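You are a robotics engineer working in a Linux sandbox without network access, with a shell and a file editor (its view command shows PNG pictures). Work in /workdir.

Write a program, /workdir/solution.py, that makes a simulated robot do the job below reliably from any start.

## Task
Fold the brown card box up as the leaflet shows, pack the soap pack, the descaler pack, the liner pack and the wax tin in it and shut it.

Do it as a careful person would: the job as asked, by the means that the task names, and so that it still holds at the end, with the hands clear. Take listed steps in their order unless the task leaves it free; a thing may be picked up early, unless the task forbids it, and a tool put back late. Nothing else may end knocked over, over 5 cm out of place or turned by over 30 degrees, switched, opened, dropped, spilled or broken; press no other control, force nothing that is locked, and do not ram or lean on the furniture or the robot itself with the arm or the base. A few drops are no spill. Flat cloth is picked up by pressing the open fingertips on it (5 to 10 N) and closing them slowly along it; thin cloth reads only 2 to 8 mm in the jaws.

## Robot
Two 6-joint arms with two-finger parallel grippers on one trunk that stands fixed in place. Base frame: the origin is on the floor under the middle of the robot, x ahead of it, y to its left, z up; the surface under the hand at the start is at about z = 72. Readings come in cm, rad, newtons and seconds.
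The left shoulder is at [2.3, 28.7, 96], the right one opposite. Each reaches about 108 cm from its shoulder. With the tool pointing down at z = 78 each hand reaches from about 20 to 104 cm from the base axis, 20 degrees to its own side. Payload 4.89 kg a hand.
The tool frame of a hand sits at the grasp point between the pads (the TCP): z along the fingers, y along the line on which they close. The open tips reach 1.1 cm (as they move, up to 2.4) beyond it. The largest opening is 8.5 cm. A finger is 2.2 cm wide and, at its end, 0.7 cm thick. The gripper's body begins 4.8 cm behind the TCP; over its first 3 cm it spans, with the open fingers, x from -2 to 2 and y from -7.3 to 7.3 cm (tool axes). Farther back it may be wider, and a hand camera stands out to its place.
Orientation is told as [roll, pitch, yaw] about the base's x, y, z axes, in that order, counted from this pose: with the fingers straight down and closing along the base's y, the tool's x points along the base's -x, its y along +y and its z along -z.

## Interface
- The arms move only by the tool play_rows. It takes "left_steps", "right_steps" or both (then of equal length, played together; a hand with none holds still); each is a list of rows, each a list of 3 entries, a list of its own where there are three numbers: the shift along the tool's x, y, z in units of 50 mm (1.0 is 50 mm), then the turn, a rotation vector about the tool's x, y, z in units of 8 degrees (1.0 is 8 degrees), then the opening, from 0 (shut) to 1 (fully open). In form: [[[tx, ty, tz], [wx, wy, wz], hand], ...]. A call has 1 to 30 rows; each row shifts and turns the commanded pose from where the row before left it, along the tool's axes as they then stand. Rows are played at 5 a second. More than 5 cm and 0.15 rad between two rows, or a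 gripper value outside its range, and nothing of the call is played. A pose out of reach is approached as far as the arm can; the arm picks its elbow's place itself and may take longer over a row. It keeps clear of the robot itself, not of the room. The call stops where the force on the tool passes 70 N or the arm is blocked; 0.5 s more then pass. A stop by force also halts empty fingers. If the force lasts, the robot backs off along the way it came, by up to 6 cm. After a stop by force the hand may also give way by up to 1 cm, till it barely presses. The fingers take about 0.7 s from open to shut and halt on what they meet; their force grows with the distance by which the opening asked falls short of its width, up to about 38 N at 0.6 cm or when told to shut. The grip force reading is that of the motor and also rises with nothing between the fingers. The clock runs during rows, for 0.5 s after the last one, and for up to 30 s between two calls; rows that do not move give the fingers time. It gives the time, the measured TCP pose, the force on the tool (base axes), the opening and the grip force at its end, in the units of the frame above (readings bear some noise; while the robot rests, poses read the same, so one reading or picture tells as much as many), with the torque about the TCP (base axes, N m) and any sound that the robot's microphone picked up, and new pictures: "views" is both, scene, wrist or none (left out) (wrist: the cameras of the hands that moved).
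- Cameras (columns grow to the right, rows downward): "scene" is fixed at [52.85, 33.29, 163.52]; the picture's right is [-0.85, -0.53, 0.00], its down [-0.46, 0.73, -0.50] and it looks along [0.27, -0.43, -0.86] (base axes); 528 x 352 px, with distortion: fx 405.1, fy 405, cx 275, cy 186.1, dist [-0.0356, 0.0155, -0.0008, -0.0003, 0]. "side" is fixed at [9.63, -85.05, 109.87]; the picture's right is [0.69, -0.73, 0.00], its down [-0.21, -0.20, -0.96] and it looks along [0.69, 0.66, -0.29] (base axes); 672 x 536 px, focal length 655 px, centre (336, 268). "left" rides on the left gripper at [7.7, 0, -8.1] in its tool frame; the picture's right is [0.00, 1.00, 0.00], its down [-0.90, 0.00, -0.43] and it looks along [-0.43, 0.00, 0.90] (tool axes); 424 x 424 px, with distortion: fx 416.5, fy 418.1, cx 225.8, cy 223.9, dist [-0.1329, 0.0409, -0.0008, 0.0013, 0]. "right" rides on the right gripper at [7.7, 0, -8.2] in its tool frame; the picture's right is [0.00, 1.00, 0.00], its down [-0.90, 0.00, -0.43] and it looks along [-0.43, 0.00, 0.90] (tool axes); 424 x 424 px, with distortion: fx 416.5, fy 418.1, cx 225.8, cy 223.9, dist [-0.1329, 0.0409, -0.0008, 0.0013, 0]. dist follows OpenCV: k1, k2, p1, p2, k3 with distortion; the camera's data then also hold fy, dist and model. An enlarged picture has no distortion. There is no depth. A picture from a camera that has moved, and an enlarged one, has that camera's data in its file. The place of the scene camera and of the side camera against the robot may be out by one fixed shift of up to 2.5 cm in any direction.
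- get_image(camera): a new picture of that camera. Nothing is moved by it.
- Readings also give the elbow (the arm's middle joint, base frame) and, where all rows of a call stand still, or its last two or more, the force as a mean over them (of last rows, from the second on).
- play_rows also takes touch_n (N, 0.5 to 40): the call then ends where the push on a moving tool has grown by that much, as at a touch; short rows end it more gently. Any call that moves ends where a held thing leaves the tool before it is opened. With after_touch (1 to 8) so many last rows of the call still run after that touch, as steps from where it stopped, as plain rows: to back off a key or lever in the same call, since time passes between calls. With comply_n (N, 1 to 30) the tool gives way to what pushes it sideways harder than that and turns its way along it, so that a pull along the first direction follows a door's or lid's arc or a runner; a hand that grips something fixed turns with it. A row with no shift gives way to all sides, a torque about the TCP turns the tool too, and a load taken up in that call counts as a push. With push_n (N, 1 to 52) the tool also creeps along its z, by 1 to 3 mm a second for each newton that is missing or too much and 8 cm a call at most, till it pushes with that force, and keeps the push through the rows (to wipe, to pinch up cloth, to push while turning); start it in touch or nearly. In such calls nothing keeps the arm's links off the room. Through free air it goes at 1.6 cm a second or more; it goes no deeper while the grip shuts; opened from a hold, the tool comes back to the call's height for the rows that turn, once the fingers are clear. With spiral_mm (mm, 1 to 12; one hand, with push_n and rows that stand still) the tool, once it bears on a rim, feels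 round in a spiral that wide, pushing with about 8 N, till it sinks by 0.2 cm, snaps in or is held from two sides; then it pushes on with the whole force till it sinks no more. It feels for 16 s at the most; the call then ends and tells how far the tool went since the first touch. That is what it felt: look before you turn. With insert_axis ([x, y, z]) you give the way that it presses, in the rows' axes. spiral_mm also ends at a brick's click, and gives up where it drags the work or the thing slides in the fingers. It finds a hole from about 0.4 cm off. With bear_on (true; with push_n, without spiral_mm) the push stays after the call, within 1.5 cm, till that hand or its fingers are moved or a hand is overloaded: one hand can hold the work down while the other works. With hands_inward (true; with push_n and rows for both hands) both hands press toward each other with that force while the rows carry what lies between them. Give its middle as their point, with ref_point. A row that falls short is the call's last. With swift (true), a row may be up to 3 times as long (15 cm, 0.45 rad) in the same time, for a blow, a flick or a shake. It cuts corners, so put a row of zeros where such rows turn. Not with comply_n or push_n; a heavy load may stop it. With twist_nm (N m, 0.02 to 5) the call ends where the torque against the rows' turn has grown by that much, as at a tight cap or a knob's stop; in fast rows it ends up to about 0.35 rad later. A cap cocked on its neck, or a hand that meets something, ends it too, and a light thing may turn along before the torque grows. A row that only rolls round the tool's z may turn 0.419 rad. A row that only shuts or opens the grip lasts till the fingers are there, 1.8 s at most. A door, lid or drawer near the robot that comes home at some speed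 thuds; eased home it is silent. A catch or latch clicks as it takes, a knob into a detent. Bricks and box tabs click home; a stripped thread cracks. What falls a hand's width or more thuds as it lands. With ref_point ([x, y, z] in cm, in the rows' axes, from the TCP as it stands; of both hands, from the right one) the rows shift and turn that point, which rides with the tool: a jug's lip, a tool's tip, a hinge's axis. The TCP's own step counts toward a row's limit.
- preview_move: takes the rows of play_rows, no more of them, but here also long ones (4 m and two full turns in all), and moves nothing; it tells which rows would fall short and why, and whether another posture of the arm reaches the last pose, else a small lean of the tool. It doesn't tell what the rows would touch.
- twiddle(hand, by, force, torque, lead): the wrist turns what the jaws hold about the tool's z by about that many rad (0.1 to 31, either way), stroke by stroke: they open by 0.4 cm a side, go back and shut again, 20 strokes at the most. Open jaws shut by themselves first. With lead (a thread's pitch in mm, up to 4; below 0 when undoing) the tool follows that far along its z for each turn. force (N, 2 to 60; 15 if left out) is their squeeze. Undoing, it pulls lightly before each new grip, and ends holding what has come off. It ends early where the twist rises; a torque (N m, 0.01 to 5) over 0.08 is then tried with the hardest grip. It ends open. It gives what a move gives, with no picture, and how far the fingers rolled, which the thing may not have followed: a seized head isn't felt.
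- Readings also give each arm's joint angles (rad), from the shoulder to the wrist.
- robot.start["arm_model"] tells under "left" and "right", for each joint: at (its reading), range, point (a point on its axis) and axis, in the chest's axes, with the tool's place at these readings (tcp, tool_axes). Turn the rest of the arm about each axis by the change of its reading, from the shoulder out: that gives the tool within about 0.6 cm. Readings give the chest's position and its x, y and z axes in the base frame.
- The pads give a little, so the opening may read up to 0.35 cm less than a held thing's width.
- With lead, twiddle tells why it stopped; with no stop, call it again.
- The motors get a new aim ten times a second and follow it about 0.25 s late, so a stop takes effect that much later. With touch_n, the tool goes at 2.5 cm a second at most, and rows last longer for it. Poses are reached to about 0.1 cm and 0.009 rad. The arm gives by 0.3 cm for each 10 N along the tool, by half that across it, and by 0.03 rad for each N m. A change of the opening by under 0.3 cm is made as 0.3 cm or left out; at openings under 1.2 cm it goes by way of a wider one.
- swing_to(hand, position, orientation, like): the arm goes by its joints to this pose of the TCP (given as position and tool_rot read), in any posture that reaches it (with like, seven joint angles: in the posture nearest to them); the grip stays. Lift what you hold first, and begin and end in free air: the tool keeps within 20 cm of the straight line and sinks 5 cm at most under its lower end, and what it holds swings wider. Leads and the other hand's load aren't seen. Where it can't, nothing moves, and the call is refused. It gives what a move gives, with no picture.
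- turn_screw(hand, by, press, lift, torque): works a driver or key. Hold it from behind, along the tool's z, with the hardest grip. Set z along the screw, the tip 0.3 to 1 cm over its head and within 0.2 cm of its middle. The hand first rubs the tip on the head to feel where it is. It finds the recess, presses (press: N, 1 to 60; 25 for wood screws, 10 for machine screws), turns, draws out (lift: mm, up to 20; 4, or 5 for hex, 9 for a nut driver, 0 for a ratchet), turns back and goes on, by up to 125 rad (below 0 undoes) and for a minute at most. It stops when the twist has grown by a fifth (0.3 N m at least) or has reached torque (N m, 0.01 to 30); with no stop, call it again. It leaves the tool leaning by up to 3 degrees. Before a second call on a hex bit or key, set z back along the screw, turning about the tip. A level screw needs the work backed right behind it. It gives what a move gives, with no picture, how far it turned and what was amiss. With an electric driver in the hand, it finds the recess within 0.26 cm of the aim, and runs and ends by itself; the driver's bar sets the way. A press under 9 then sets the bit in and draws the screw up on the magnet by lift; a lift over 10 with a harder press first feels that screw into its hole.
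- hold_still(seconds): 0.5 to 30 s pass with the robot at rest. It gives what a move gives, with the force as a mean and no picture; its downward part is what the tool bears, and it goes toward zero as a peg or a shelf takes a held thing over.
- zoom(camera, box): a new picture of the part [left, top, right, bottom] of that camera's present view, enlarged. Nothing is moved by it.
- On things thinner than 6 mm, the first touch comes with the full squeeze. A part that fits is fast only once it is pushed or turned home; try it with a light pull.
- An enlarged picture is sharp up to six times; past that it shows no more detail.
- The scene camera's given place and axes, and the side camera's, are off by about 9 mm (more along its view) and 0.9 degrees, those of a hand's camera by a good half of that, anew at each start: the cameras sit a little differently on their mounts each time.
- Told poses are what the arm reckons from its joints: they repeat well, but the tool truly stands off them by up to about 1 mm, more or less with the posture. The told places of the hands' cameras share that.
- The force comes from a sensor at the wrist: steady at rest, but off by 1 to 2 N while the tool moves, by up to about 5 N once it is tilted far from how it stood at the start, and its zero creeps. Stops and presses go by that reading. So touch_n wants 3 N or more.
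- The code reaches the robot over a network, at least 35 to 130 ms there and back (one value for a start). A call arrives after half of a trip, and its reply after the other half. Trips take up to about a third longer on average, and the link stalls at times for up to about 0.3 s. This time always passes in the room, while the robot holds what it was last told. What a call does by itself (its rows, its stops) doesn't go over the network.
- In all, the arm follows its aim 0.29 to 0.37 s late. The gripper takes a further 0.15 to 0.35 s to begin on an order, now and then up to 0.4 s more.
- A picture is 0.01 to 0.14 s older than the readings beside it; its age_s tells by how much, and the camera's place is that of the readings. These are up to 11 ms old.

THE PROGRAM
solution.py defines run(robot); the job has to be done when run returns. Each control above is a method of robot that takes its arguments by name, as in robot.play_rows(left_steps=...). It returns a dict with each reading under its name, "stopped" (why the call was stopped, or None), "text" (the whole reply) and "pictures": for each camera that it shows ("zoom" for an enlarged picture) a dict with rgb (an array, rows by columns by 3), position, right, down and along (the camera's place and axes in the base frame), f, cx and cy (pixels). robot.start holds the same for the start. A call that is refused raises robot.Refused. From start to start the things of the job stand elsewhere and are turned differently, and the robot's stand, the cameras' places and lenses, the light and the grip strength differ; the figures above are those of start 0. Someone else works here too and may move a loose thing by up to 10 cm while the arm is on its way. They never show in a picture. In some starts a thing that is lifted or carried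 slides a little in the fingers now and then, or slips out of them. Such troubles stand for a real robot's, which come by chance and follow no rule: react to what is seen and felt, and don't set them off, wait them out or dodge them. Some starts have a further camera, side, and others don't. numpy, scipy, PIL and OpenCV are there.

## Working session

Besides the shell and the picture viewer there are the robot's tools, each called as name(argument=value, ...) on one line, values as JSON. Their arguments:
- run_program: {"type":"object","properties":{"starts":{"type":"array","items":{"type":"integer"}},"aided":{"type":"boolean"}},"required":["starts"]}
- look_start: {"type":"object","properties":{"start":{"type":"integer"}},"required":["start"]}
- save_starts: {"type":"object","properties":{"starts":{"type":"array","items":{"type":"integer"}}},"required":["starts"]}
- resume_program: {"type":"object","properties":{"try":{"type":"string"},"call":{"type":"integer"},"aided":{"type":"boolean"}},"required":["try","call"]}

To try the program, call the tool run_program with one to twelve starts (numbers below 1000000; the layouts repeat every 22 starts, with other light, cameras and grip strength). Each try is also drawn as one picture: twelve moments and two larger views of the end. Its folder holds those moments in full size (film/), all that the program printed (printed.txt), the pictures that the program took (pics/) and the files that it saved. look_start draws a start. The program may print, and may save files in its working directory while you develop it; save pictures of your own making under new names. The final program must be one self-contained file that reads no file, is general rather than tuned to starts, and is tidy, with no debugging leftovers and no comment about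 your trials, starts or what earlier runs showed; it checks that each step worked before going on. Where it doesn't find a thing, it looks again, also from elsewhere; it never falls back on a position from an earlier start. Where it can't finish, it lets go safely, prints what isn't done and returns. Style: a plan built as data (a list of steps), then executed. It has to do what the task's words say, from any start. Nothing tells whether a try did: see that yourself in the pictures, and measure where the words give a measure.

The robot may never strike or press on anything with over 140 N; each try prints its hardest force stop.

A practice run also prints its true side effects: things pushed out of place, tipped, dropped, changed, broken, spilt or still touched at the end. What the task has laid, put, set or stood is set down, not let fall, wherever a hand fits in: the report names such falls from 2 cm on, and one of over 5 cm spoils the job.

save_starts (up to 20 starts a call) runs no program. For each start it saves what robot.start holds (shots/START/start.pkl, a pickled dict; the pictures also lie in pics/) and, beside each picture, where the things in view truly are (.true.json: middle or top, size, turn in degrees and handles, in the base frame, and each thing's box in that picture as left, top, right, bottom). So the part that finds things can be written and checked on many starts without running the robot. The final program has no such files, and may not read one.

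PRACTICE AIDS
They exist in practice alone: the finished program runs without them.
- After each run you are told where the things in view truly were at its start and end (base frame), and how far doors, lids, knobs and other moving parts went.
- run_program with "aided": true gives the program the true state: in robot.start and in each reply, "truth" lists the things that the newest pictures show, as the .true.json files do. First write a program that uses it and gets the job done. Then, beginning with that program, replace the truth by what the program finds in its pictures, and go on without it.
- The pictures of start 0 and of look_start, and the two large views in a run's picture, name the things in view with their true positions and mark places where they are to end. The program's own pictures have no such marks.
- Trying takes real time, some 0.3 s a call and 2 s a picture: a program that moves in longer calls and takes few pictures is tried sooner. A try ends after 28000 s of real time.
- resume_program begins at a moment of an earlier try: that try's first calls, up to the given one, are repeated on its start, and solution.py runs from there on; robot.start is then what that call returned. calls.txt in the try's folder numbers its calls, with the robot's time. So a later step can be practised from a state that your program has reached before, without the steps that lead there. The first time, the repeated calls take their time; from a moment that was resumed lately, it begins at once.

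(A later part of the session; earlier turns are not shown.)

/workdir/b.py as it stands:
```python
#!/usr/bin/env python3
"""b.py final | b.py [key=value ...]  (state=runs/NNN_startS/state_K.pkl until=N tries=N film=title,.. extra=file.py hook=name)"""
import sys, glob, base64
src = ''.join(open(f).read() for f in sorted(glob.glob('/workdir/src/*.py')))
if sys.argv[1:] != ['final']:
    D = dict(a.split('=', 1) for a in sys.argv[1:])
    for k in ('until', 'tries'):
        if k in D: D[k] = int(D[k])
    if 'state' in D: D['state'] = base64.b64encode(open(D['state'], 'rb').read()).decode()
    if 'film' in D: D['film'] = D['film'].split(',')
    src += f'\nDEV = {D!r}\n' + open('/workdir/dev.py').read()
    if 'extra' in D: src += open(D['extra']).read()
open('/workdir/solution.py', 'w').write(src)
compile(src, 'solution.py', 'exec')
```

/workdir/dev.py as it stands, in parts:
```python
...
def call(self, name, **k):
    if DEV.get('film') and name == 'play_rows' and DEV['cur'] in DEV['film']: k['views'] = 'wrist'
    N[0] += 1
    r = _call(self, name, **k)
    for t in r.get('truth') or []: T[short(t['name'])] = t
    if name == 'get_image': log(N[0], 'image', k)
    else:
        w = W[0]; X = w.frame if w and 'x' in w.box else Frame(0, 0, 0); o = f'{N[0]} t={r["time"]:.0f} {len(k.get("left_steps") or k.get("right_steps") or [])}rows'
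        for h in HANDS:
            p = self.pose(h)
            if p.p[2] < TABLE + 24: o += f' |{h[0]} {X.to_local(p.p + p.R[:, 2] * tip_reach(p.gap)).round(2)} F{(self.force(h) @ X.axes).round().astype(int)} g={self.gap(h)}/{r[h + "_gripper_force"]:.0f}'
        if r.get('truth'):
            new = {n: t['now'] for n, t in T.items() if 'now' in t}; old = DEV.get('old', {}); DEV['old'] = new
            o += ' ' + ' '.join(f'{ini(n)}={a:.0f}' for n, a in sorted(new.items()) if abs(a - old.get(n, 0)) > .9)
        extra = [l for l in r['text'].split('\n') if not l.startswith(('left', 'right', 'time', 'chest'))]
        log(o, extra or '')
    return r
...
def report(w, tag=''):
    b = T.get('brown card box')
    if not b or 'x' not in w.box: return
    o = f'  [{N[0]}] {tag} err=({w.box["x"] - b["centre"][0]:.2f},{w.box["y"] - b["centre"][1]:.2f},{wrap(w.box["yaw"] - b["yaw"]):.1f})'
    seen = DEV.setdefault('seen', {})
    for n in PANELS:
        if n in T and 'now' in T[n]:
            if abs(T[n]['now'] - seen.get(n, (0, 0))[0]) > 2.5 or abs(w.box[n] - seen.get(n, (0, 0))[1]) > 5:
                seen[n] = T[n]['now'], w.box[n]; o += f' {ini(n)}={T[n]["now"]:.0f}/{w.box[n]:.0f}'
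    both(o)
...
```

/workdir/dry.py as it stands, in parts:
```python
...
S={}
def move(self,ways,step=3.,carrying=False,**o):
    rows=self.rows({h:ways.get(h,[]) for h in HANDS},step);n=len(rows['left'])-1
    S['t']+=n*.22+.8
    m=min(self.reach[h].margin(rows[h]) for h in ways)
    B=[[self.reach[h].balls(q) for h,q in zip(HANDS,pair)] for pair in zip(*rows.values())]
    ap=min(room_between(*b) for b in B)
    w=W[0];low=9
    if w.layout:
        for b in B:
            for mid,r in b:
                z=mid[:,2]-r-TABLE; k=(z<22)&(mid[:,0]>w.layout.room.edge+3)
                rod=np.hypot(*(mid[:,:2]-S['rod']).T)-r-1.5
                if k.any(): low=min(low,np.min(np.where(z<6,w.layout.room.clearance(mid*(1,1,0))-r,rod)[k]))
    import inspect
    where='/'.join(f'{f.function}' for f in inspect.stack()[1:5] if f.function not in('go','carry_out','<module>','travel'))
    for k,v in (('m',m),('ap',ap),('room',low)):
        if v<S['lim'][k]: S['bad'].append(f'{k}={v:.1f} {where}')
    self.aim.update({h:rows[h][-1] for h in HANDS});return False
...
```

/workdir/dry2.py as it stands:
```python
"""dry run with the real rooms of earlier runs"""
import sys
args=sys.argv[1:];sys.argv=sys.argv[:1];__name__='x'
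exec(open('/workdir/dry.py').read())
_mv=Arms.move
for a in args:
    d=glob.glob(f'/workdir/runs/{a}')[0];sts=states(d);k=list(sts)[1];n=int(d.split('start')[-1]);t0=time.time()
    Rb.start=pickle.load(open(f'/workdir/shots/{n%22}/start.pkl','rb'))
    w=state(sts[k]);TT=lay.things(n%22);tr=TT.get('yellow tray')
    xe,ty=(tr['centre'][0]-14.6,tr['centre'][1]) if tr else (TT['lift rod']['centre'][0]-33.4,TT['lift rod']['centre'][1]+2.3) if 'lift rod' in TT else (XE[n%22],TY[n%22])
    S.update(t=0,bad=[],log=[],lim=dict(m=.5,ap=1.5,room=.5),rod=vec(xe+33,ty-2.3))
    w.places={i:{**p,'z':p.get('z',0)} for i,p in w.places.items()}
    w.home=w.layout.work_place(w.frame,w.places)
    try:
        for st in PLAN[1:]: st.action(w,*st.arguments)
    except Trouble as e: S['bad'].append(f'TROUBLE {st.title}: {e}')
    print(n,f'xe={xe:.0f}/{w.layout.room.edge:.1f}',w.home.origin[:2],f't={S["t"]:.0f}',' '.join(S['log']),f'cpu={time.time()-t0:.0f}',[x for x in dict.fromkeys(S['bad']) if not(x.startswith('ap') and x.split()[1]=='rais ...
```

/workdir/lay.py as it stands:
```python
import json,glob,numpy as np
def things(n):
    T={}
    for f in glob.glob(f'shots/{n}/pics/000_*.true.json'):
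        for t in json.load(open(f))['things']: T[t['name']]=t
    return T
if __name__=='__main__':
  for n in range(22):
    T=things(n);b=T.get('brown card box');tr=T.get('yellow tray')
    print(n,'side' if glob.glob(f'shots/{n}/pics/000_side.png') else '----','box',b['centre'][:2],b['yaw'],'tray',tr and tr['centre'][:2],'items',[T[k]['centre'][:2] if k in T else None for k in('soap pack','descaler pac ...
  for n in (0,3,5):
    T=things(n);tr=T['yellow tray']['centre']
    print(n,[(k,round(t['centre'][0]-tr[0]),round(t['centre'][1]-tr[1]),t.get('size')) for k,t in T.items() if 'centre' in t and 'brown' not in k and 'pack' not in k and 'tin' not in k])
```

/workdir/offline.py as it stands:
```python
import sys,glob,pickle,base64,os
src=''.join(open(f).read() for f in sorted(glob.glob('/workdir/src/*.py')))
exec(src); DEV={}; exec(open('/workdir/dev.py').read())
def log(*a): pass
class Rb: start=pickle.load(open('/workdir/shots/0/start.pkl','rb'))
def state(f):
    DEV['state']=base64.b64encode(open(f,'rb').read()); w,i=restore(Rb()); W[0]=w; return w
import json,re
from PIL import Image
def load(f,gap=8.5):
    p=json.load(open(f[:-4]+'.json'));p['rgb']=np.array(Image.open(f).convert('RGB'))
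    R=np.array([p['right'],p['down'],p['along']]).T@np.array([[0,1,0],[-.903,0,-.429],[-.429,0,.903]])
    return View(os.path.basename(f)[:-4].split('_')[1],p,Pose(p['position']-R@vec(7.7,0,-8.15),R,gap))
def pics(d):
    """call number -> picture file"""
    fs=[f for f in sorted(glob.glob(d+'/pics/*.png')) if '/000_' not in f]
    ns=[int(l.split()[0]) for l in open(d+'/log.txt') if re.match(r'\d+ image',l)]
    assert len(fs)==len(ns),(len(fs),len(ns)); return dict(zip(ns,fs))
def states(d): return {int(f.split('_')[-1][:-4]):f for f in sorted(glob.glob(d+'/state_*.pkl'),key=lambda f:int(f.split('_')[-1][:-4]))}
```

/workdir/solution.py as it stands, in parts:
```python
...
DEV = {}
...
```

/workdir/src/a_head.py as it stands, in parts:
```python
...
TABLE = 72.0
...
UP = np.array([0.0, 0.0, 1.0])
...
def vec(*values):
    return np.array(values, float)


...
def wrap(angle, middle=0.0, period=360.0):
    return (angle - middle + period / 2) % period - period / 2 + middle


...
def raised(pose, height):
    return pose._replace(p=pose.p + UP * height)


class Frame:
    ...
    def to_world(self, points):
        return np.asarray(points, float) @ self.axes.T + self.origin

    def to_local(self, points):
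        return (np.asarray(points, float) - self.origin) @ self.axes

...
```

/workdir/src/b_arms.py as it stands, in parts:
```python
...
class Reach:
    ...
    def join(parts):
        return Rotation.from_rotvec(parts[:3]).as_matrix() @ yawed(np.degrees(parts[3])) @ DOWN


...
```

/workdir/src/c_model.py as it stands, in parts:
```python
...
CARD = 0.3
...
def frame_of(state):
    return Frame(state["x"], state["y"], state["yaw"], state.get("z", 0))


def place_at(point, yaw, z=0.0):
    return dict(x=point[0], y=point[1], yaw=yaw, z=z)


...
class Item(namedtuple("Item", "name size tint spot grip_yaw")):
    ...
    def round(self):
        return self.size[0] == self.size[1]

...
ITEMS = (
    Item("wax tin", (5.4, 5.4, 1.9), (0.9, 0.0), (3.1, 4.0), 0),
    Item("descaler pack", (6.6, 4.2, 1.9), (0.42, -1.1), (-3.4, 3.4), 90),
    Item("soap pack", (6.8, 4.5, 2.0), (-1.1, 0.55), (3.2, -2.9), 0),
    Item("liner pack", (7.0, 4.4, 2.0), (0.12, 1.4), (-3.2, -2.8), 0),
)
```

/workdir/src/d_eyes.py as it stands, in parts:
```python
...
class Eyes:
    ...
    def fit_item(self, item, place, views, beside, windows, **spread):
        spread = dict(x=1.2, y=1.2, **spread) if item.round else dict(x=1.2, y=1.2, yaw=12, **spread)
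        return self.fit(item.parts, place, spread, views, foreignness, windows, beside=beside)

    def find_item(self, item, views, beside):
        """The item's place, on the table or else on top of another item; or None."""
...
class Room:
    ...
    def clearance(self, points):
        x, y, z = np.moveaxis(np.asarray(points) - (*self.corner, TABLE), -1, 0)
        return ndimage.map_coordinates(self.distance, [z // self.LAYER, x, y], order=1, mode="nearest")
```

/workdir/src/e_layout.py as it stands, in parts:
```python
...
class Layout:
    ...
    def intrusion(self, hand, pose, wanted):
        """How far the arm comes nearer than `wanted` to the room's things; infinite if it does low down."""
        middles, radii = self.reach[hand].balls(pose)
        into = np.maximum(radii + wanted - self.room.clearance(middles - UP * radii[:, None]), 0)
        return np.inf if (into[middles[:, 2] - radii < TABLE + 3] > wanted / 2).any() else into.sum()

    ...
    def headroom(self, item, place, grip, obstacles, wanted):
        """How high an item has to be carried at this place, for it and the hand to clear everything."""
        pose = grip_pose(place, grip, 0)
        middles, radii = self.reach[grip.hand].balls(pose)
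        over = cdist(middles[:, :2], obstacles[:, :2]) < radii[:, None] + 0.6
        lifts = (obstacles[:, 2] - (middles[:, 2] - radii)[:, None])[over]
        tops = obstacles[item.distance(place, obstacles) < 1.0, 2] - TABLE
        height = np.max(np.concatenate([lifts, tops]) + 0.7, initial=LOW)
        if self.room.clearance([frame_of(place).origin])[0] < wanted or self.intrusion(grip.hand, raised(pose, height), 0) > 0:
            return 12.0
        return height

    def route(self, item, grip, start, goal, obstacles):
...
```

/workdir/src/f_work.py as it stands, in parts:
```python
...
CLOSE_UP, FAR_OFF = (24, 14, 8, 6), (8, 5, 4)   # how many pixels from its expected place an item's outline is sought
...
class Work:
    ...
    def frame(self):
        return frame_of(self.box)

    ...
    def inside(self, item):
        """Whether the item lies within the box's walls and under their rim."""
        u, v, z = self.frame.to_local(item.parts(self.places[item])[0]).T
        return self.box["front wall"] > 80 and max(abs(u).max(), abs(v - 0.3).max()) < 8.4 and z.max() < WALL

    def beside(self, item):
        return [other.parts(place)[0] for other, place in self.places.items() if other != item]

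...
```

View /workdir/runs/045_start7/film.png

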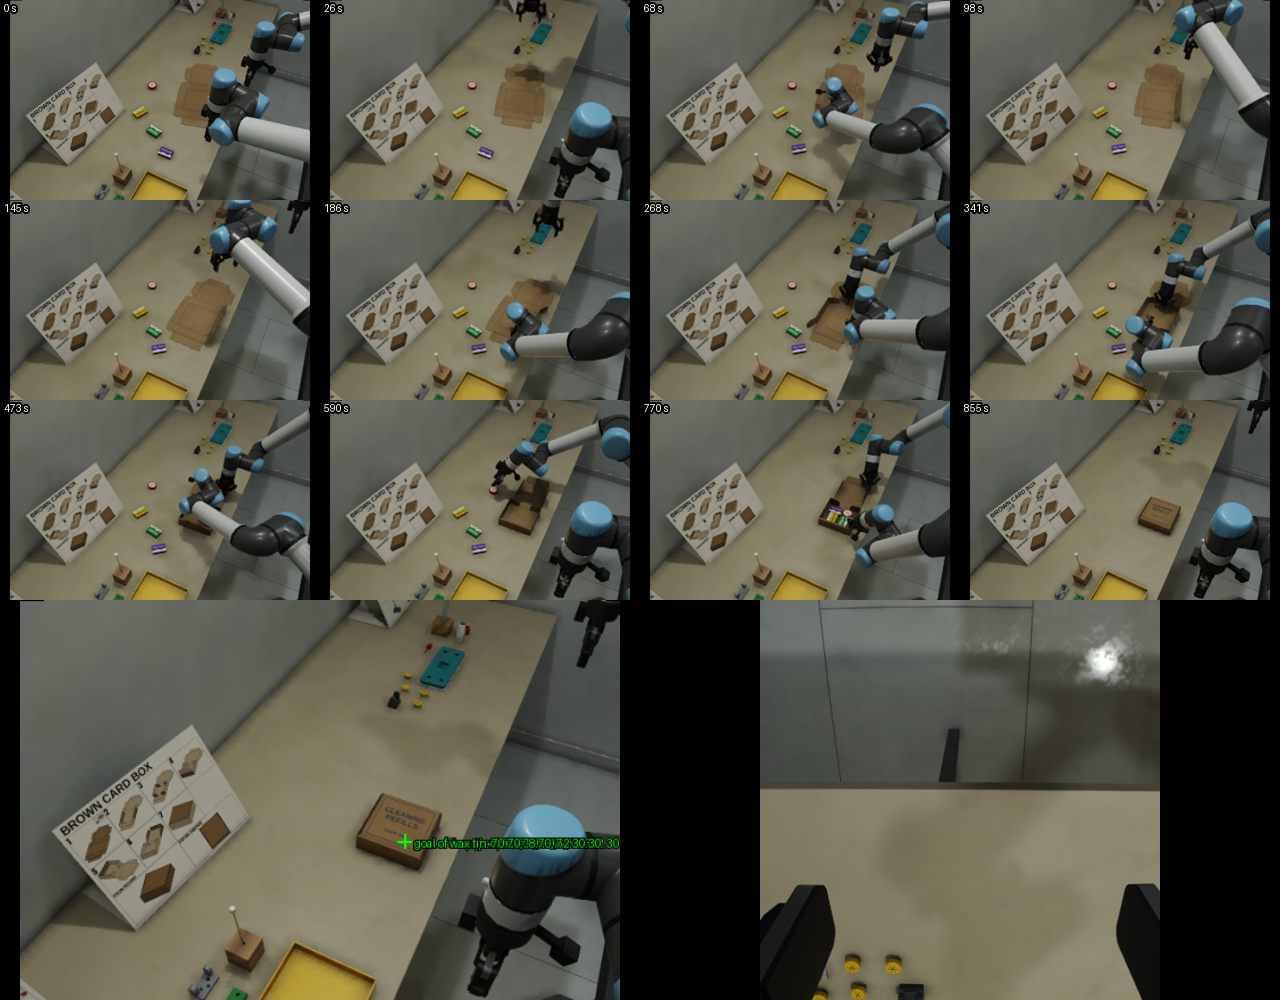

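```bash
cd /workdir; python3 - <<'E'
s=open('src/e_layout.py').read()
old='''        if self.room.clearance([frame_of(place).origin])[0] < wanted or self.intrusion(grip.hand, raised(pose, height), 0) > 0:
            return 12.0
        return height
'''
new='''        bottoms = middles + UP * (height - radii[:, None])
        grazing = (self.room.clearance(bottoms) < radii) & (bottoms[:, 2] < TABLE + 22)
        return 12.0 if grazing.any() or self.room.clearance([frame_of(place).origin])[0] < wanted else height
'''
assert old in s
open('src/e_layout.py','w').write(s.replace(old,new))
E
(timeout 560 python3 dry2.py 045_start{0,1,2,3,5,7} > /tmp/d1.txt 2>&1 &  timeout 560 python3 dry2.py 045_start{8,9,14,15,17,20} > /tmp/d2.txt 2>&1; wait); cat /tmp/d1.txt /tmp/d2.txt
```

```text
0 xe=40/39.7 [ 58.4 -22. ] t=841 wal0 [L55 hi19 z6.0 1s] der0 [L50 hi12 z6.0 1s] sor20 [L20 hi0 z1.2 0s] sol0 [L31 hi13 z5.8 1s] lir0 [L36 hi13 z5.8 1s] cpu=9 []
1 xe=50/49.7 [ 65.4 -16. ] t=902 wal0 [L7 hi0 z1.2 0s] del0 [L8 hi0 z1.2 0s] wal0 [L35 hi15 z5.8 1s] del0 [L32 hi13 z5.8 1s] sol0 [L55 hi12 z5.8 1s] lil20 [L4 hi0 z1.2 0s] lil0 [L30 hi13 z6.0 1s] cpu=10 ['drag', 'ap=1.4 raise_edge/make_handle/fetch_box', 'ap=1.0 raise_edge/make_handle/fetch_box', 'ap=1.5 raise_edge/make_handle/fetch_box', 'ap=1.3 make_handle/fetch_box']
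2 xe=50/49.7 [ 65.4 -16. ] t=902 war20 [L35 hi0 z1.2 0s] war0 [L37 hi17 z5.8 0s] del0 [L38 hi13 z5.8 1s] sol20 [L18 hi6 z12.0 1s] sol0 [L34 hi13 z5.8 1s] lir20 [L10 hi0 z1.2 0s] lir0 [L20 hi12 z6.0 1s] cpu=9 ['room=-0.8 take/take/set_aside', 'room=-0.8 carry/put/set_aside']
3 xe=40/39.7 [ 58.4 -22. ] t=857 sol0 [L10 hi0 z1.2 0s] war20 [L12 hi0 z1.2 0s] war0 [L30 hi18 z6.0 1s] der0 [L41 hi13 z5.8 1s] sol0 [L27 hi13 z5.8 1s] lil0 [L27 hi11 z6.0 1s] cpu=8 []
5 xe=40/39.7 [55.4 -4. ] t=828 wal0 [L5 hi0 z1.2 0s] wal0 [L33 hi18 z5.8 1s] del0 [L55 hi13 z5.8 1s] sol0 [L38 hi12 z5.8 1s] lil0 [L46 hi11 z6.0 1s] cpu=9 []
7 xe=55/55.7 [ 71.4 -10. ] t=870 war32 [L45 hi0 z2.7 1s] wal0 [L40 hi18 z5.8 1s] del0 [L33 hi13 z6.0 1s] sol0 [L32 hi13 z5.8 1s] lil32 [L19 hi4 z12.0 1s] lil0 [L23 hi13 z6.0 1s] cpu=9 []
8 xe=50/49.7 [ 65.4 -16. ] t=846 wal32 [L22 hi0 z2.7 0s] wal0 [L36 hi17 z5.8 1s] del0 [L51 hi13 z5.8 1s] sol0 [L37 hi13 z5.8 1s] lil0 [L39 hi13 z6.0 1s] cpu=8 []
9 xe=35/35.7 [ 57.4 -10. ] t=843 lil0 [L9 hi0 z1.2 0s] wal0 [L40 hi19 z6.0 1s] del0 [L54 hi13 z5.8 2s] sol0 [L36 hi13 z5.8 1s] lil0 [L28 hi12 z6.0 1s] cpu=9 []
14 xe=25/25.7 [ 57.9 -22. ] t=880 wal0 [L24 hi0 z1.2 0s] del0 [L9 hi0 z1.2 0s] lil0 [L30 hi0 z1.2 0s] wal0 [L36 hi12 z6.0 1s] del0 [L31 hi13 z6.0 1s] sor0 [L28 hi13 z5.8 1s] lil0 [L31 hi13 z6.0 1s] cpu=9 []
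15 xe=30/29.7 [ 57.4 -20. ] t=839 sol0 [L20 hi0 z1.2 0s] wal0 [L37 hi18 z5.8 1s] del0 [L55 hi13 z5.8 1s] sor0 [L27 hi13 z6.0 1s] lil0 [L37 hi11 z6.0 1s] cpu=8 ['room=-1.0 shut_lid']
17 xe=50/50.7 [ 66.4 -14. ] t=882 war0 [L8 hi0 z1.2 0s] der0 [L47 hi0 z1.2 0s] war0 [L31 hi18 z5.8 1s] der0 [L49 hi12 z6.0 1s] sor20 [L17 hi0 z1.2 0s] sol0 [L33 hi13 z5.8 1s] lir0 [L20 hi11 z6.0 1s] cpu=9 ['room=-2.3 take/take/pack', 'room=-2.3 carry/put/pack']
20 xe=50/49.7 [ 65.4 -16. ] t=862 lir0 [L14 hi0 z1.2 0s] wal0 [L47 hi16 z5.8 1s] del32 [L24 hi11 z12.0 1s] der0 [L21 hi12 z6.0 1s] sol0 [L33 hi13 z5.8 1s] lir0 [L25 hi13 z5.8 1s] cpu=9 ['room=-0.0 take/take/pack', 'room=-0.0 carry/put/pack']
```

```bash
cd /workdir; python3 - <<'E'
s=open('dry.py').read()
s=s.replace("if k.any(): low=min(low,np.min(np.where(z<6,w.layout.room.clearance(mid*(1,1,0))-r,rod)[k]))",
"if k.any():\n                    val=np.where(k,np.where(z<6,w.layout.room.clearance(mid*(1,1,0))-r,rod),99);j=val.argmin()\n                    if val[j]<low: low=val[j];S['why']=f'ball{j} at {mid[j].round()} r{r[j]} rod {S[\"rod\"].round()}'")
s=s.replace("S['bad'].append(f'{k}={v:.1f} {where}')","S['bad'].append(f'{k}={v:.1f} {where}'+(' '+S['why'] if k=='room' else ''))")
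open('dry.py','w').write(s)
E
(timeout 560 python3 dry2.py 045_start{2,17} > /tmp/d1.txt 2>&1 &  timeout 560 python3 dry2.py 045_start{15,20} > /tmp/d2.txt 2>&1; wait); cat /tmp/d1.txt /tmp/d2.txt
```

```text
2 xe=50/49.7 [ 65.4 -16. ] t=902 war20 [L35 hi0 z1.2 0s] war0 [L37 hi17 z5.8 0s] del0 [L38 hi13 z5.8 1s] sol20 [L18 hi6 z12.0 1s] sol0 [L34 hi13 z5.8 1s] lir20 [L10 hi0 z1.2 0s] lir0 [L20 hi12 z6.0 1s] cpu=10 ['room=-0.8 take/take/set_aside ball16 at [82. 29. 98.] r5.5 rod [83. 35.]', 'room=-0.8 take/take/set_aside ball16 at [82. 29. 94.] r5.5 rod [83. 35.]', 'room=-0.8 carry/put/set_aside ball16 at [82. 29. 94.] r5.5 rod [83. 35.]']
17 xe=50/50.7 [ 66.4 -14. ] t=882 war0 [L8 hi0 z1.2 0s] der0 [L47 hi0 z1.2 0s] war0 [L31 hi18 z5.8 1s] der0 [L49 hi12 z6.0 1s] sor20 [L17 hi0 z1.2 0s] sol0 [L33 hi13 z5.8 1s] lir0 [L20 hi11 z6.0 1s] cpu=9 ['room=-2.3 take/take/pack ball16 at [79. 23. 99.] r5.5 rod [83. 25.]', 'room=-2.3 carry/put/pack ball16 at [79. 23. 99.] r5.5 rod [83. 25.]']
15 xe=30/29.7 [ 57.4 -20. ] t=839 sol0 [L20 hi0 z1.2 0s] wal0 [L37 hi18 z5.8 1s] del0 [L55 hi13 z5.8 1s] sor0 [L27 hi13 z6.0 1s] lil0 [L37 hi11 z6.0 1s] cpu=9 ['room=-1.0 shut_lid ball8 at [ 61. -62.  79.] r2.4 rod [63. 40.]']
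20 xe=50/49.7 [ 65.4 -16. ] t=862 lir0 [L14 hi0 z1.2 0s] wal0 [L47 hi16 z5.8 1s] del32 [L24 hi11 z12.0 1s] der0 [L21 hi12 z6.0 1s] sol0 [L33 hi13 z5.8 1s] lir0 [L25 hi13 z5.8 1s] cpu=9 ['room=-0.0 take/take/pack ball16 at [76. 32. 99.] r5.5 rod [83. 35.]', 'room=-0.0 carry/put/pack ball16 at [76. 32. 99.] r5.5 rod [83. 35.]']
```

```bash
cd /workdir; python3 - <<'E'
import lay
for n in (0,2,17,20,15):
    T=lay.things(n)
    print(n,[(k,t.get('centre'),t.get('top'),t.get('size')) for k,t in T.items() if 'brown' not in k and 'pack' not in k and 'tin' not in k])
E
```

```text
0 [('lift rod', [73.4, 34.7, 82.8], None, [1.2, 1.2, 20.0]), ('yellow tray', [54.6, 37.0, 73.4], None, [19.0, 20.5, 2.8])]
2 [('lift rod', [83.4, 34.7, 82.8], None, [1.2, 1.2, 20.0]), ('yellow tray', [64.6, 37.0, 73.4], None, [19.0, 20.5, 2.8])]
17 [('lift rod', [83.4, 24.7, 82.8], None, [1.2, 1.2, 20.0]), ('yellow tray', [64.6, 27.0, 73.4], None, [19.0, 20.5, 2.8]), ('rod stand', [83.3, 24.5, 75.0], None, [6.0, 6.0, 6.0]), ('pedal pad', [79.8, 34.5, 72.5], None, [4.8, 3.4, 1.1])]
20 [('lift rod', [83.4, 34.7, 82.8], None, [1.2, 1.2, 20.0])]
15 [('lift rod', [63.4, 39.7, 82.8], None, [1.2, 1.2, 20.0]), ('rod stand', [63.3, 39.5, 75.0], None, [6.0, 6.0, 6.0]), ('yellow tray', [44.6, 42.0, 73.4], None, [19.0, 20.5, 2.8])]
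```

```bash
cd /workdir; for n in 7 0 3; do echo == $n; grep -n -A14 "== pack" runs/045_start$n/log.txt | grep -v "rows" | head -0; sed -n '/== pack the wax/,$p' runs/045_start$n/log.txt | grep -E "^==|image|fit|take|seen" | cut -c1-150 | head -70; done 2>/dev/null | head -120
```

```text
== 7
== pack the wax tin
219 image {'camera': 'right'}
   fit wax tin 0.91 {'x': -0.12, 'y': 0.11}
  [222] take wax  err=[0.2 0.  0. ] at [-34.2  10.5   3.8] right tilt 32 w 5.4
224 image {'camera': 'right'}
   fit wax tin 0.71 {'x': -1.01, 'y': -0.32, 'z': 0.76}
228 image {'camera': 'right'}
   fit wax tin 1.00 {'x': 0.28, 'y': -0.05}
230 image {'camera': 'right'}
   fit wax tin 0.89 {'x': -0.11, 'y': 0.02}
  [233] take wax  err=[ 0.3 -0.   0. ] at [-21.   12.6   3.8] right tilt 0 w 5.4
235 image {'camera': 'right'}
   fit wax tin 0.59 {'x': 0.07, 'y': -0.41, 'z': 0.54}
239 image {'camera': 'right'}
   fit wax tin 0.93 {'x': 0.04, 'y': -0.08}
241 image {'camera': 'left'}
242 image {'camera': 'right'}
   fit box 0.94 {'x': -0.01, 'y': 0.01, 'yaw': 0.02}
   fit box 0.97 {'x': -0.01, 'y': 0.0, 'yaw': 0.02, 'fw': 0.21, 'wt': 0.38, 'iw': 0.0, 'flap': -0.36, 'rs': 0.19, 'rw': 0.04, 'rbe': 0.4, 'rfe': -0.35
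  [242] seen err=(0.21,-0.05,-0.5)
== pack the descaler pack
244 image {'camera': 'left'}
   fit descaler pack 1.00 {'x': -0.05, 'y': 0.15, 'yaw': -0.15}
  [247] take desc err=[ 0.2  0.1 -0.4] at [-10.4 -27.3   3.9] left tilt 0 w 4.2
249 image {'camera': 'left'}
   fit descaler pack 0.89 {'x': -0.14, 'y': -0.05, 'yaw': 0.13, 'z': -0.43}
253 image {'camera': 'left'}
   fit descaler pack 0.59 {'x': 0.67, 'y': 0.49, 'yaw': 1.09}
255 image {'camera': 'left'}
256 image {'camera': 'right'}
   fit box 0.94 {'x': 0.02, 'y': 0.03, 'yaw': -0.02}
   fit box 0.97 {'x': -0.0, 'y': -0.04, 'yaw': -0.01, 'fw': -0.57, 'wt': 0.35, 'iw': 0.0, 'flap': 0.68, 'rs': -0.18, 'rw': -0.03, 'rbe': 0.4, 'rfe': -
  [256] seen err=(0.23,-0.06,-0.5)
== pack the soap pack
258 image {'camera': 'left'}
   fit soap pack 0.97 {'x': -0.04, 'y': 0.13, 'yaw': -0.08}
  [261] take soap err=[0.1 0.1 0.1] at [-17.4 -19.1   4. ] left tilt 0 w 4.5
263 image {'camera': 'left'}
   fit soap pack 0.82 {'x': -0.15, 'y': 0.51, 'yaw': -0.6, 'z': 1.03}
267 image {'camera': 'left'}
   fit soap pack 0.80 {'x': -0.78, 'y': 0.0, 'yaw': -0.27}
269 image {'camera': 'left'}
270 image {'camera': 'right'}
   fit box 0.96 {'x': 0.0, 'y': 0.0, 'yaw': 0.0}
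   fit box 0.97 {'x': -0.01, 'y': -0.02, 'yaw': -0.0, 'fw': -0.45, 'wt': 0.44, 'iw': 0.0, 'flap': -0.16, 'rs': 0.14, 'rw': 0.06, 'rbe': 0.41, 'rfe': -
  [270] seen err=(0.22,-0.07,-0.5)
== pack the liner pack
272 image {'camera': 'left'}
   fit liner pack 0.97 {'x': -0.04, 'y': 0.07, 'yaw': -0.29}
  [275] take line err=[ 0.1  0.  -1. ] at [-30.2 -11.1   3.9] left tilt 32 w 7.0
277 image {'camera': 'left'}
   fit liner pack 0.69 {'x': -0.53, 'y': -0.62, 'yaw': -0.01, 'z': 0.08}
281 image {'camera': 'left'}
   fit liner pack 0.63 {'x': 0.42, 'y': 1.34, 'yaw': 0.29}
   fit liner pack 0.98 {'x': 0.7, 'y': 0.2, 'yaw': 0.13}
283 image {'camera': 'left'}
   fit liner pack 0.89 {'x': -0.07, 'y': 0.07, 'yaw': -0.23}
  [286] take line err=[ 0.2 -0.  -0.1] at [-16.9 -19.8   4. ] left tilt 0 w 4.4
288 image {'camera': 'left'}
   fit liner pack 0.66 {'x': -0.01, 'y': 0.04, 'yaw': -0.12, 'z': 0.14}
292 image {'camera': 'left'}
   fit liner pack 0.77 {'x': 0.86, 'y': 0.06, 'yaw': 0.27}
294 image {'camera': 'left'}
295 image {'camera': 'right'}
   fit box 0.95 {'x': -0.0, 'y': -0.0, 'yaw': 0.04}
   fit box 0.97 {'x': -0.02, 'y': -0.0, 'yaw': -0.0, 'fw': 0.32, 'wt': 0.53, 'iw': 0.0, 'flap': -0.3, 'rs': 0.09, 'rw': 0.23, 'rbe': 0.4, 'rfe': -0.43
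  [295] seen err=(0.20,-0.08,-0.5) lbe=93/101
== lift the lid
297 image {'camera': 'right'}
   fit box 0.98 {'x': 0.11, 'y': -0.03, 'yaw': -0.08}
== 0
== pack the wax tin
207 image {'camera': 'left'}
   fit wax tin 0.86 {'x': 0.08, 'y': -0.21}
  [210] take wax  err=[0.1 0.  0. ] at [-33.6 -34.4   3.9] left tilt 0 w 5.4
212 image {'camera': 'left'}
   fit wax tin 0.90 {'x': -0.1, 'y': -0.36, 'z': -0.26}
216 image {'camera': 'left'}
   fit wax tin 0.68 {'x': -0.13, 'y': -0.12}
218 image {'camera': 'left'}
219 image {'camera': 'right'}
   fit box 0.96 {'x': 0.01, 'y': 0.02, 'yaw': 0.06}
   fit box 0.96 {'x': 0.0, 'y': -0.03, 'yaw': -0.07, 'fw': -0.93, 'wt': 0.65, 'iw': 0.0, 'flap': 0.65, 'rs': -0.09, 'rw': 0.79, 'rbe': 1.59, 'rfe': 0.
  [219] seen err=(-0.16,-0.11,0.4) lbe=93/102
== pack the descaler pack
221 image {'camera': 'right'}
   fit descaler pack 1.00 {'x': 0.14, 'y': 0.06, 'yaw': -0.01}
  [224] take desc err=[ 0.   0.1 -0.4] at [-21.4 -30.8   3.9] right tilt 0 w 4.2
226 image {'camera': 'right'}
   fit descaler pack 0.74 {'x': -0.01, 'y': -0.17, 'yaw': -0.49, 'z': 0.0}
230 image {'camera': 'right'}
   fit descaler pack 0.71 {'x': 0.79, 'y': 0.11, 'yaw': -1.31}
232 image {'camera': 'left'}
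233 image {'camera': 'right'}
   fit box 0.96 {'x': 0.01, 'y': -0.0, 'yaw': 0.03}
   fit box 0.96 {'x': 0.01, 'y': -0.0, 'yaw': -0.08, 'fw': -0.4, 'wt': 0.65, 'iw': 0.0, 'flap': -0.43, 'rs': -0.26, 'rw': 0.45, 'rbe': 1.63, 'rfe': 0.
  [233] seen err=(-0.14,-0.12,0.3) rbe=93/103
== pack the soap pack
235 image {'camera': 'right'}
   fit soap pack 0.96 {'x': 0.17, 'y': 0.02, 'yaw': -0.72}
  [238] take soap err=[ 0.   0.  -0.6] at [-37.  -13.4   4. ] right tilt 20 w 4.5
240 image {'camera': 'right'}
   fit soap pack 0.94 {'x': 0.07, 'y': -0.15, 'yaw': 0.29, 'z': 0.02}
244 image {'camera': 'right'}
   fit soap pack 1.00 {'x': -0.16, 'y': 0.47, 'yaw': 3.19}
246 image {'camera': 'left'}
   fit soap pack 1.00 {'x': 0.05, 'y': -0.09, 'yaw': 0.35}
  [249] take soap err=[0.  0.  0.1] at [-17.3 -19.4   4. ] left tilt 0 w 4.5
251 image {'camera': 'left'}
   fit soap pack 0.85 {'x': -0.41, 'y': 0.01, 'yaw': -0.09, 'z': 0.24}
255 image {'camera': 'left'}
   fit soap pack 0.80 {'x': 0.6, 'y': 0.2, 'yaw': -0.63}
257 image {'camera': 'left'}
258 image {'camera': 'right'}
   fit box 0.97 {'x': 0.0, 'y': 0.01, 'yaw': 0.07}
   fit box 0.97 {'x': -0.01, 'y': -0.01, 'yaw': -0.04, 'fw': 0.2, 'wt': 0.57, 'iw': 0.0, 'flap': 0.12, 'rs': 0.08, 'rw': 0.59, 'rbe': 0.4, 'rfe': 0.0,
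  [258] seen err=(-0.15,-0.12,0.3)
== pack the liner pack
260 image {'camera': 'right'}
```

```bash
cd /workdir; cat > t_box.py <<'E'
import sys
exec(open('/workdir/offline.py').read())
for d in sorted(glob.glob('/workdir/runs/045_*')):
    sts=states(d);P=pics(d);ks=list(sts)
    for k in ks:
        D=pickle.load(open(sts[k],'rb'))
        if not D['packed'] or k not in P or k-1 not in P: continue
        w=state(sts[k]);it=w.packed[-1];views=[load(P[k-1]),load(P[k])]
        w.places={i:{**p,'z':CARD if i in w.packed else 0} for i,p in w.places.items()}
        t=T.get(it.name);spot=w.frame.to_world((*it.spot,0))
        out=[]
        for off in ((0,0),(.4,.3),(-.6,.5),(1.5,0),(0,4)):
            g=place_at(spot+(*off,0),w.frame.yaw+(0 if it.name.startswith('desc') else 90),CARD)
            s,q=w.eyes.fit_item(it,g,views,w.beside(it),FAR_OFF)
            w.places[it]=s
            out.append(f'{q:.2f} e={vec(s["x"]-t["centre"][0],s["y"]-t["centre"][1]).round(1)} {"in" if w.inside(it) else "OUT"}')
        print(d[-7:],k,it.name[:4],w.frame.to_local(t['centre']).round(1),' | '.join(out))
E
python3 t_box.py
```

```text
_start0 219 wax  [3.  3.6 1.2] 0.61 e=[-0.2 -0.1] in | 0.61 e=[-0.2 -0.1] in | 0.59 e=[-0.2 -0.1] in | 0.61 e=[-0.2 -0.1] in | 0.05 e=[-0.2  4.4] in
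_start0 233 desc [-3.4  3.3  1.2] 0.60 e=[ 0.1 -0.1] in | 0.60 e=[ 0.1 -0.1] in | 0.60 e=[ 0.1 -0.1] in | 0.40 e=[ 1.4 -0.2] in | 0.11 e=[-0.   1.7] in
_start0 258 soap [ 2.7 -2.8  1.3] 0.49 e=[-0.3 -0.2] in | 0.42 e=[-0.3  1.2] in | 0.42 e=[-0.3  1.2] in | 0.73 e=[-0.3 -0.2] in | 0.26 e=[-0.1  3. ] OUT
_start0 284 line [-3.6 -3.1  1.3] 0.51 e=[ 0.1 -0.4] in | 0.48 e=[0.1 0.8] in | 0.45 e=[-0.2  0.8] in | 0.54 e=[ 0.1 -0.4] in | 0.23 e=[-0.2  4. ] OUT
_start0 297 line [-3.7 -3.2  1.3] 0.69 e=[-0.1 -0.5] in | 0.64 e=[-0.1  0.7] in | 0.57 e=[-0.2  0.7] in | 0.69 e=[-0.1 -0.4] in | 0.24 e=[-0.2  3.5] OUT
_start0 340 line [-3.6 -3.2  1.3] 0.03 e=[-0.4 -0.4] in | 0.16 e=[0.1 0.7] in | 0.16 e=[-1.2  0.7] in | 0.10 e=[ 2.1 -0.4] in | 0.09 e=[-0.4  4. ] OUT
_start2 226 wax  [3.4 3.8 1.2] 0.53 e=[-0.  -0.1] in | 0.54 e=[-0.  -0.1] in | 0.53 e=[-0.  -0.1] in | 0.25 e=[0.7 0.2] in | 0.07 e=[0.8 3.5] in
_start2 252 wax  [3.4 3.8 1.2] 0.54 e=[-0.2 -0.1] in | 0.56 e=[-0.2 -0.1] in | 0.56 e=[-0.2 -0.1] in | 0.19 e=[2.2 0.4] in | 0.05 e=[0.2 4.1] in
_start3 249 wax  [3.2 3.8 1.2] 0.77 e=[ 0.1 -0. ] in | 0.77 e=[ 0.1 -0. ] in | 0.77 e=[ 0.1 -0. ] in | 0.75 e=[ 0.1 -0. ] in | 0.09 e=[0.1 3.3] in
_start3 263 desc [-3.1  3.2  1.2] 0.85 e=[ 0.2 -0.1] in | 0.85 e=[ 0.2 -0.1] in | 0.85 e=[ 0.2 -0.1] in | 0.54 e=[1.6 0. ] in | 0.14 e=[0.1 3.5] in
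_start3 277 desc [-3.1  3.2  1.2] 0.86 e=[ 0.2 -0.1] in | 0.85 e=[ 0.2 -0.1] in | 0.85 e=[ 0.2 -0.1] in | 0.50 e=[1.6 0. ] in | 0.04 e=[-0.2  3.1] in
_start5 230 wax  [2.9 3.9 1.2] 0.49 e=[0.  0.1] in | 0.50 e=[0.1 0.1] in | 0.51 e=[-0.1  0.1] in | 0.47 e=[0.1 0.1] in | 0.25 e=[-0.1  4.4] in
_start5 256 wax  [2.9 3.9 1.2] 0.50 e=[-0.3 -0. ] in | 0.50 e=[-0.3 -0. ] in | 0.50 e=[-0.3 -0. ] in | 0.51 e=[-0.3 -0. ] in | 0.28 e=[-0.1  4.4] in
_start7 242 wax  [3.1 3.8 1.2] 0.72 e=[0.1 0.1] in | 0.72 e=[0.1 0.1] in | 0.72 e=[0.1 0.1] in | 0.72 e=[0.1 0.1] in | 0.07 e=[-0.1  4.1] in
_start7 256 desc [-3.3  3.3  1.2] 0.77 e=[ 0.3 -0.1] in | 0.70 e=[ 0.3 -0.1] in | 0.77 e=[ 0.3 -0.1] in | 0.53 e=[ 1.4 -0.1] in | 0.14 e=[0.1 1.5] in
_start7 270 soap [ 3.1 -2.5  1.3] 0.65 e=[ 0.1 -0.1] in | 0.67 e=[0.1 0.4] in | 0.59 e=[ 0.1 -0.1] in | 0.68 e=[ 0.3 -0.1] in | 0.25 e=[0.3 3.2] OUT
_start7 295 line [-3.2 -2.8  1.3] 0.56 e=[-0.1  0.1] in | 0.49 e=[0.2 1.2] in | 0.49 e=[0.2 1.2] in | 0.49 e=[ 2.4 -0.1] in | 0.30 e=[0.  2.5] OUT
_start7 308 line [-3.4 -2.7  1.3] 0.55 e=[-0.1  0. ] in | 0.52 e=[0.1 1.2] in | 0.43 e=[0.2 1.2] in | 0.54 e=[0.2 0. ] in | 0.28 e=[-0.  3.] OUT
_start7 328 line [-3.2 -2.7  1.3] 0.16 e=[-0.4  1.2] in | 0.16 e=[-0.1  1.2] in | 0.13 e=[-1.1  1.2] in | 0.13 e=[1.3 1.2] in | 0.12 e=[-0.1  4.1] OUT
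_start8 233 wax  [3.  3.7 1.2] 0.62 e=[-0.1 -0. ] in | 0.59 e=[-0.1 -0. ] in | 0.56 e=[-0.1 -0. ] in | 0.54 e=[ 0.1 -0.1] in | 0.05 e=[0.5 4. ] in
_start8 248 wax  [3.  3.6 1.2] 0.53 e=[-0.2 -0. ] in | 0.53 e=[-0.2 -0. ] in | 0.53 e=[-0.2 -0. ] in | 0.38 e=[ 0.2 -0.2] in | 0.08 e=[-0.8  3.6] in
```

```bash
cd /workdir; cat runs/045_start20/printed.txt | tail -30; grep -n "image\|^==" runs/045_start20/log.txt | tail -32
```

```text
  [75] seen err=(-0.32,0.01,1.4) rs=83/83 rbe=-31/-34 rfe=-31/-34
[75] raise the left side
raise the left side: the finger does not catch the panel's edge
  [89] seen err=(-0.29,0.00,1.4)
  [105] seen err=(-0.32,-0.02,1.4) ls=83/81 lbe=-33/-32 lfe=-33/-34
[105] turn the back ears in
  [117] seen err=(-0.29,0.10,1.5) rbe=75/81 lbe=74/84
[117] turn the front ears in
  [129] seen err=(-0.28,0.09,1.5) rs=78/77 rfe=76/76 lfe=75/83
[129] crease the inner wall
  [143] seen err=(-0.33,0.12,1.0) iw=77/81
[143] raise the front wall and loc
  [166] seen err=(-0.34,0.03,0.9) fw=90/91 wt=79/81 iw=100/98 rs=89/89 rfe=90/84 ls=89/86 lfe=90/90
[166] square the back ears
  [178] seen err=(-0.35,0.07,1.0) rbe=93/98 lbe=93/98
[178] fold the lid's right wing up
  [194] seen err=(-0.34,0.08,0.8) rw=100/107
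[194] fold the lid's left wing up
  [209] seen err=(-0.32,0.03,0.7) lw=100/98
[209] fold the lid's flap up
  [223] seen err=(-0.31,-0.07,0.7) flap=49/52 lbe=93/103
[223] pack the wax tin
  [228] take wax  err=[ 0.2 -0.1  0. ] at [-19.5 -26.5   3.9] left tilt 0 w 5.4
pack the wax tin: stopped in row 9 (left hand): the held thing left the tool; the commanded pose is now the measured one
  [235] seen err=(-0.25,-0.10,1.5)
  [240] take soap err=[-0.1  0.   0.4] at [-18.8 -13.1   4. ] right tilt 20 w 4.5
  [246] located soap err=[0.1 0.  1.8] at [-21.3 -16.5   1. ]
pack the wax tin: the wax tin is not seen
GAVE UP
end 262 calls 2734 s sim 691.7
235:168 image {'camera': 'right'}
245:177 image {'camera': 'left'}
246:178 image {'camera': 'right'}
250:== fold the lid's right wing up
252:180 image {'camera': 'right'}
266:193 image {'camera': 'left'}
267:194 image {'camera': 'right'}
271:== fold the lid's left wing up
273:196 image {'camera': 'right'}
286:208 image {'camera': 'left'}
287:209 image {'camera': 'right'}
291:== fold the lid's flap up
293:211 image {'camera': 'right'}
305:222 image {'camera': 'left'}
306:223 image {'camera': 'right'}
310:== pack the wax tin
312:225 image {'camera': 'left'}
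323:234 image {'camera': 'left'}
324:235 image {'camera': 'right'}
329:237 image {'camera': 'right'}
336:242 image {'camera': 'right'}
341:246 image {'camera': 'right'}
345:248 image {'camera': 'left'}
348:250 image {'camera': 'left'}
351:252 image {'camera': 'left'}
352:253 image {'camera': 'right'}
354:255 image {'camera': 'left'}
355:256 image {'camera': 'right'}
357:258 image {'camera': 'left'}
358:259 image {'camera': 'right'}
360:261 image {'camera': 'left'}
361:262 image {'camera': 'right'}
```

```bash
cd /workdir; cat > /tmp/t2.py <<'E'
exec(open('/workdir/offline.py').read())
import time
d='/workdir/runs/045_start20';sts=states(d);P=pics(d);w=state(sts[262])
w.places={i:{**p,'z':0} for i,p in w.places.items()}
views=[load(P[k]) for k in (252,253,255,256,258,259,261,262)]
for vs,name in ((views,'scan'),([load(P[250])],'one')):
  for it in ITEMS:
    t0=time.time();r=w.eyes.find_item(it,vs,w.beside(it));print(name,it.name,r and {k:round(float(v),1) for k,v in r.items()},T[it.name]['centre'],T[it.name]['yaw'],round(time.time()-t0,1))
E
python3 /tmp/t2.py
```

```text
scan wax tin None [78.3, 8.5, 74.9] -161.0 0.8
scan descaler pack {'x': 100.2, 'y': 5.2, 'yaw': 61.7, 'z': 0.0} [100.7, 4.4, 72.9] 61.0 0.2
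scan soap pack {'x': 86.5, 'y': 7.6, 'yaw': 32.6, 'z': 0.0} [86.8, 7.2, 73.0] -149.0 0.4
scan liner pack None [79.0, 11.0, 73.0] 36.0 0.6
one wax tin {'x': 79.1, 'y': 7.2, 'yaw': 135.0, 'z': 0.0} [78.3, 8.5, 74.9] -161.0 0.0
one descaler pack {'x': 100.8, 'y': 4.8, 'yaw': 62.3, 'z': 0.0} [100.7, 4.4, 72.9] 61.0 0.0
one soap pack {'x': 87.1, 'y': 7.2, 'yaw': 32.3, 'z': 0.0} [86.8, 7.2, 73.0] -149.0 0.1
one liner pack {'x': 79.1, 'y': 10.8, 'yaw': 37.6, 'z': 0.0} [79.0, 11.0, 73.0] 36.0 0.0
```

```bash
cd /workdir; python3 - <<'E'
s=open('dev.py').read()
s=s.replace("        extra = [l for l in","""            b = T.get('brown card box')
            if b and w and 'x' in w.box:
                off = np.append(X.to_local(b['centre'])[:2], wrap(b['yaw'] - X.yaw)).round(1)
                if np.abs((off - DEV.get('off', 0)) * (1, 1, .2)).max() > .14: o += f' box{off}'; DEV['off'] = off
        extra = [l for l in""")
open('dev.py','w').write(s)
E
./b.py tries=3
```

```text
(no output)
```

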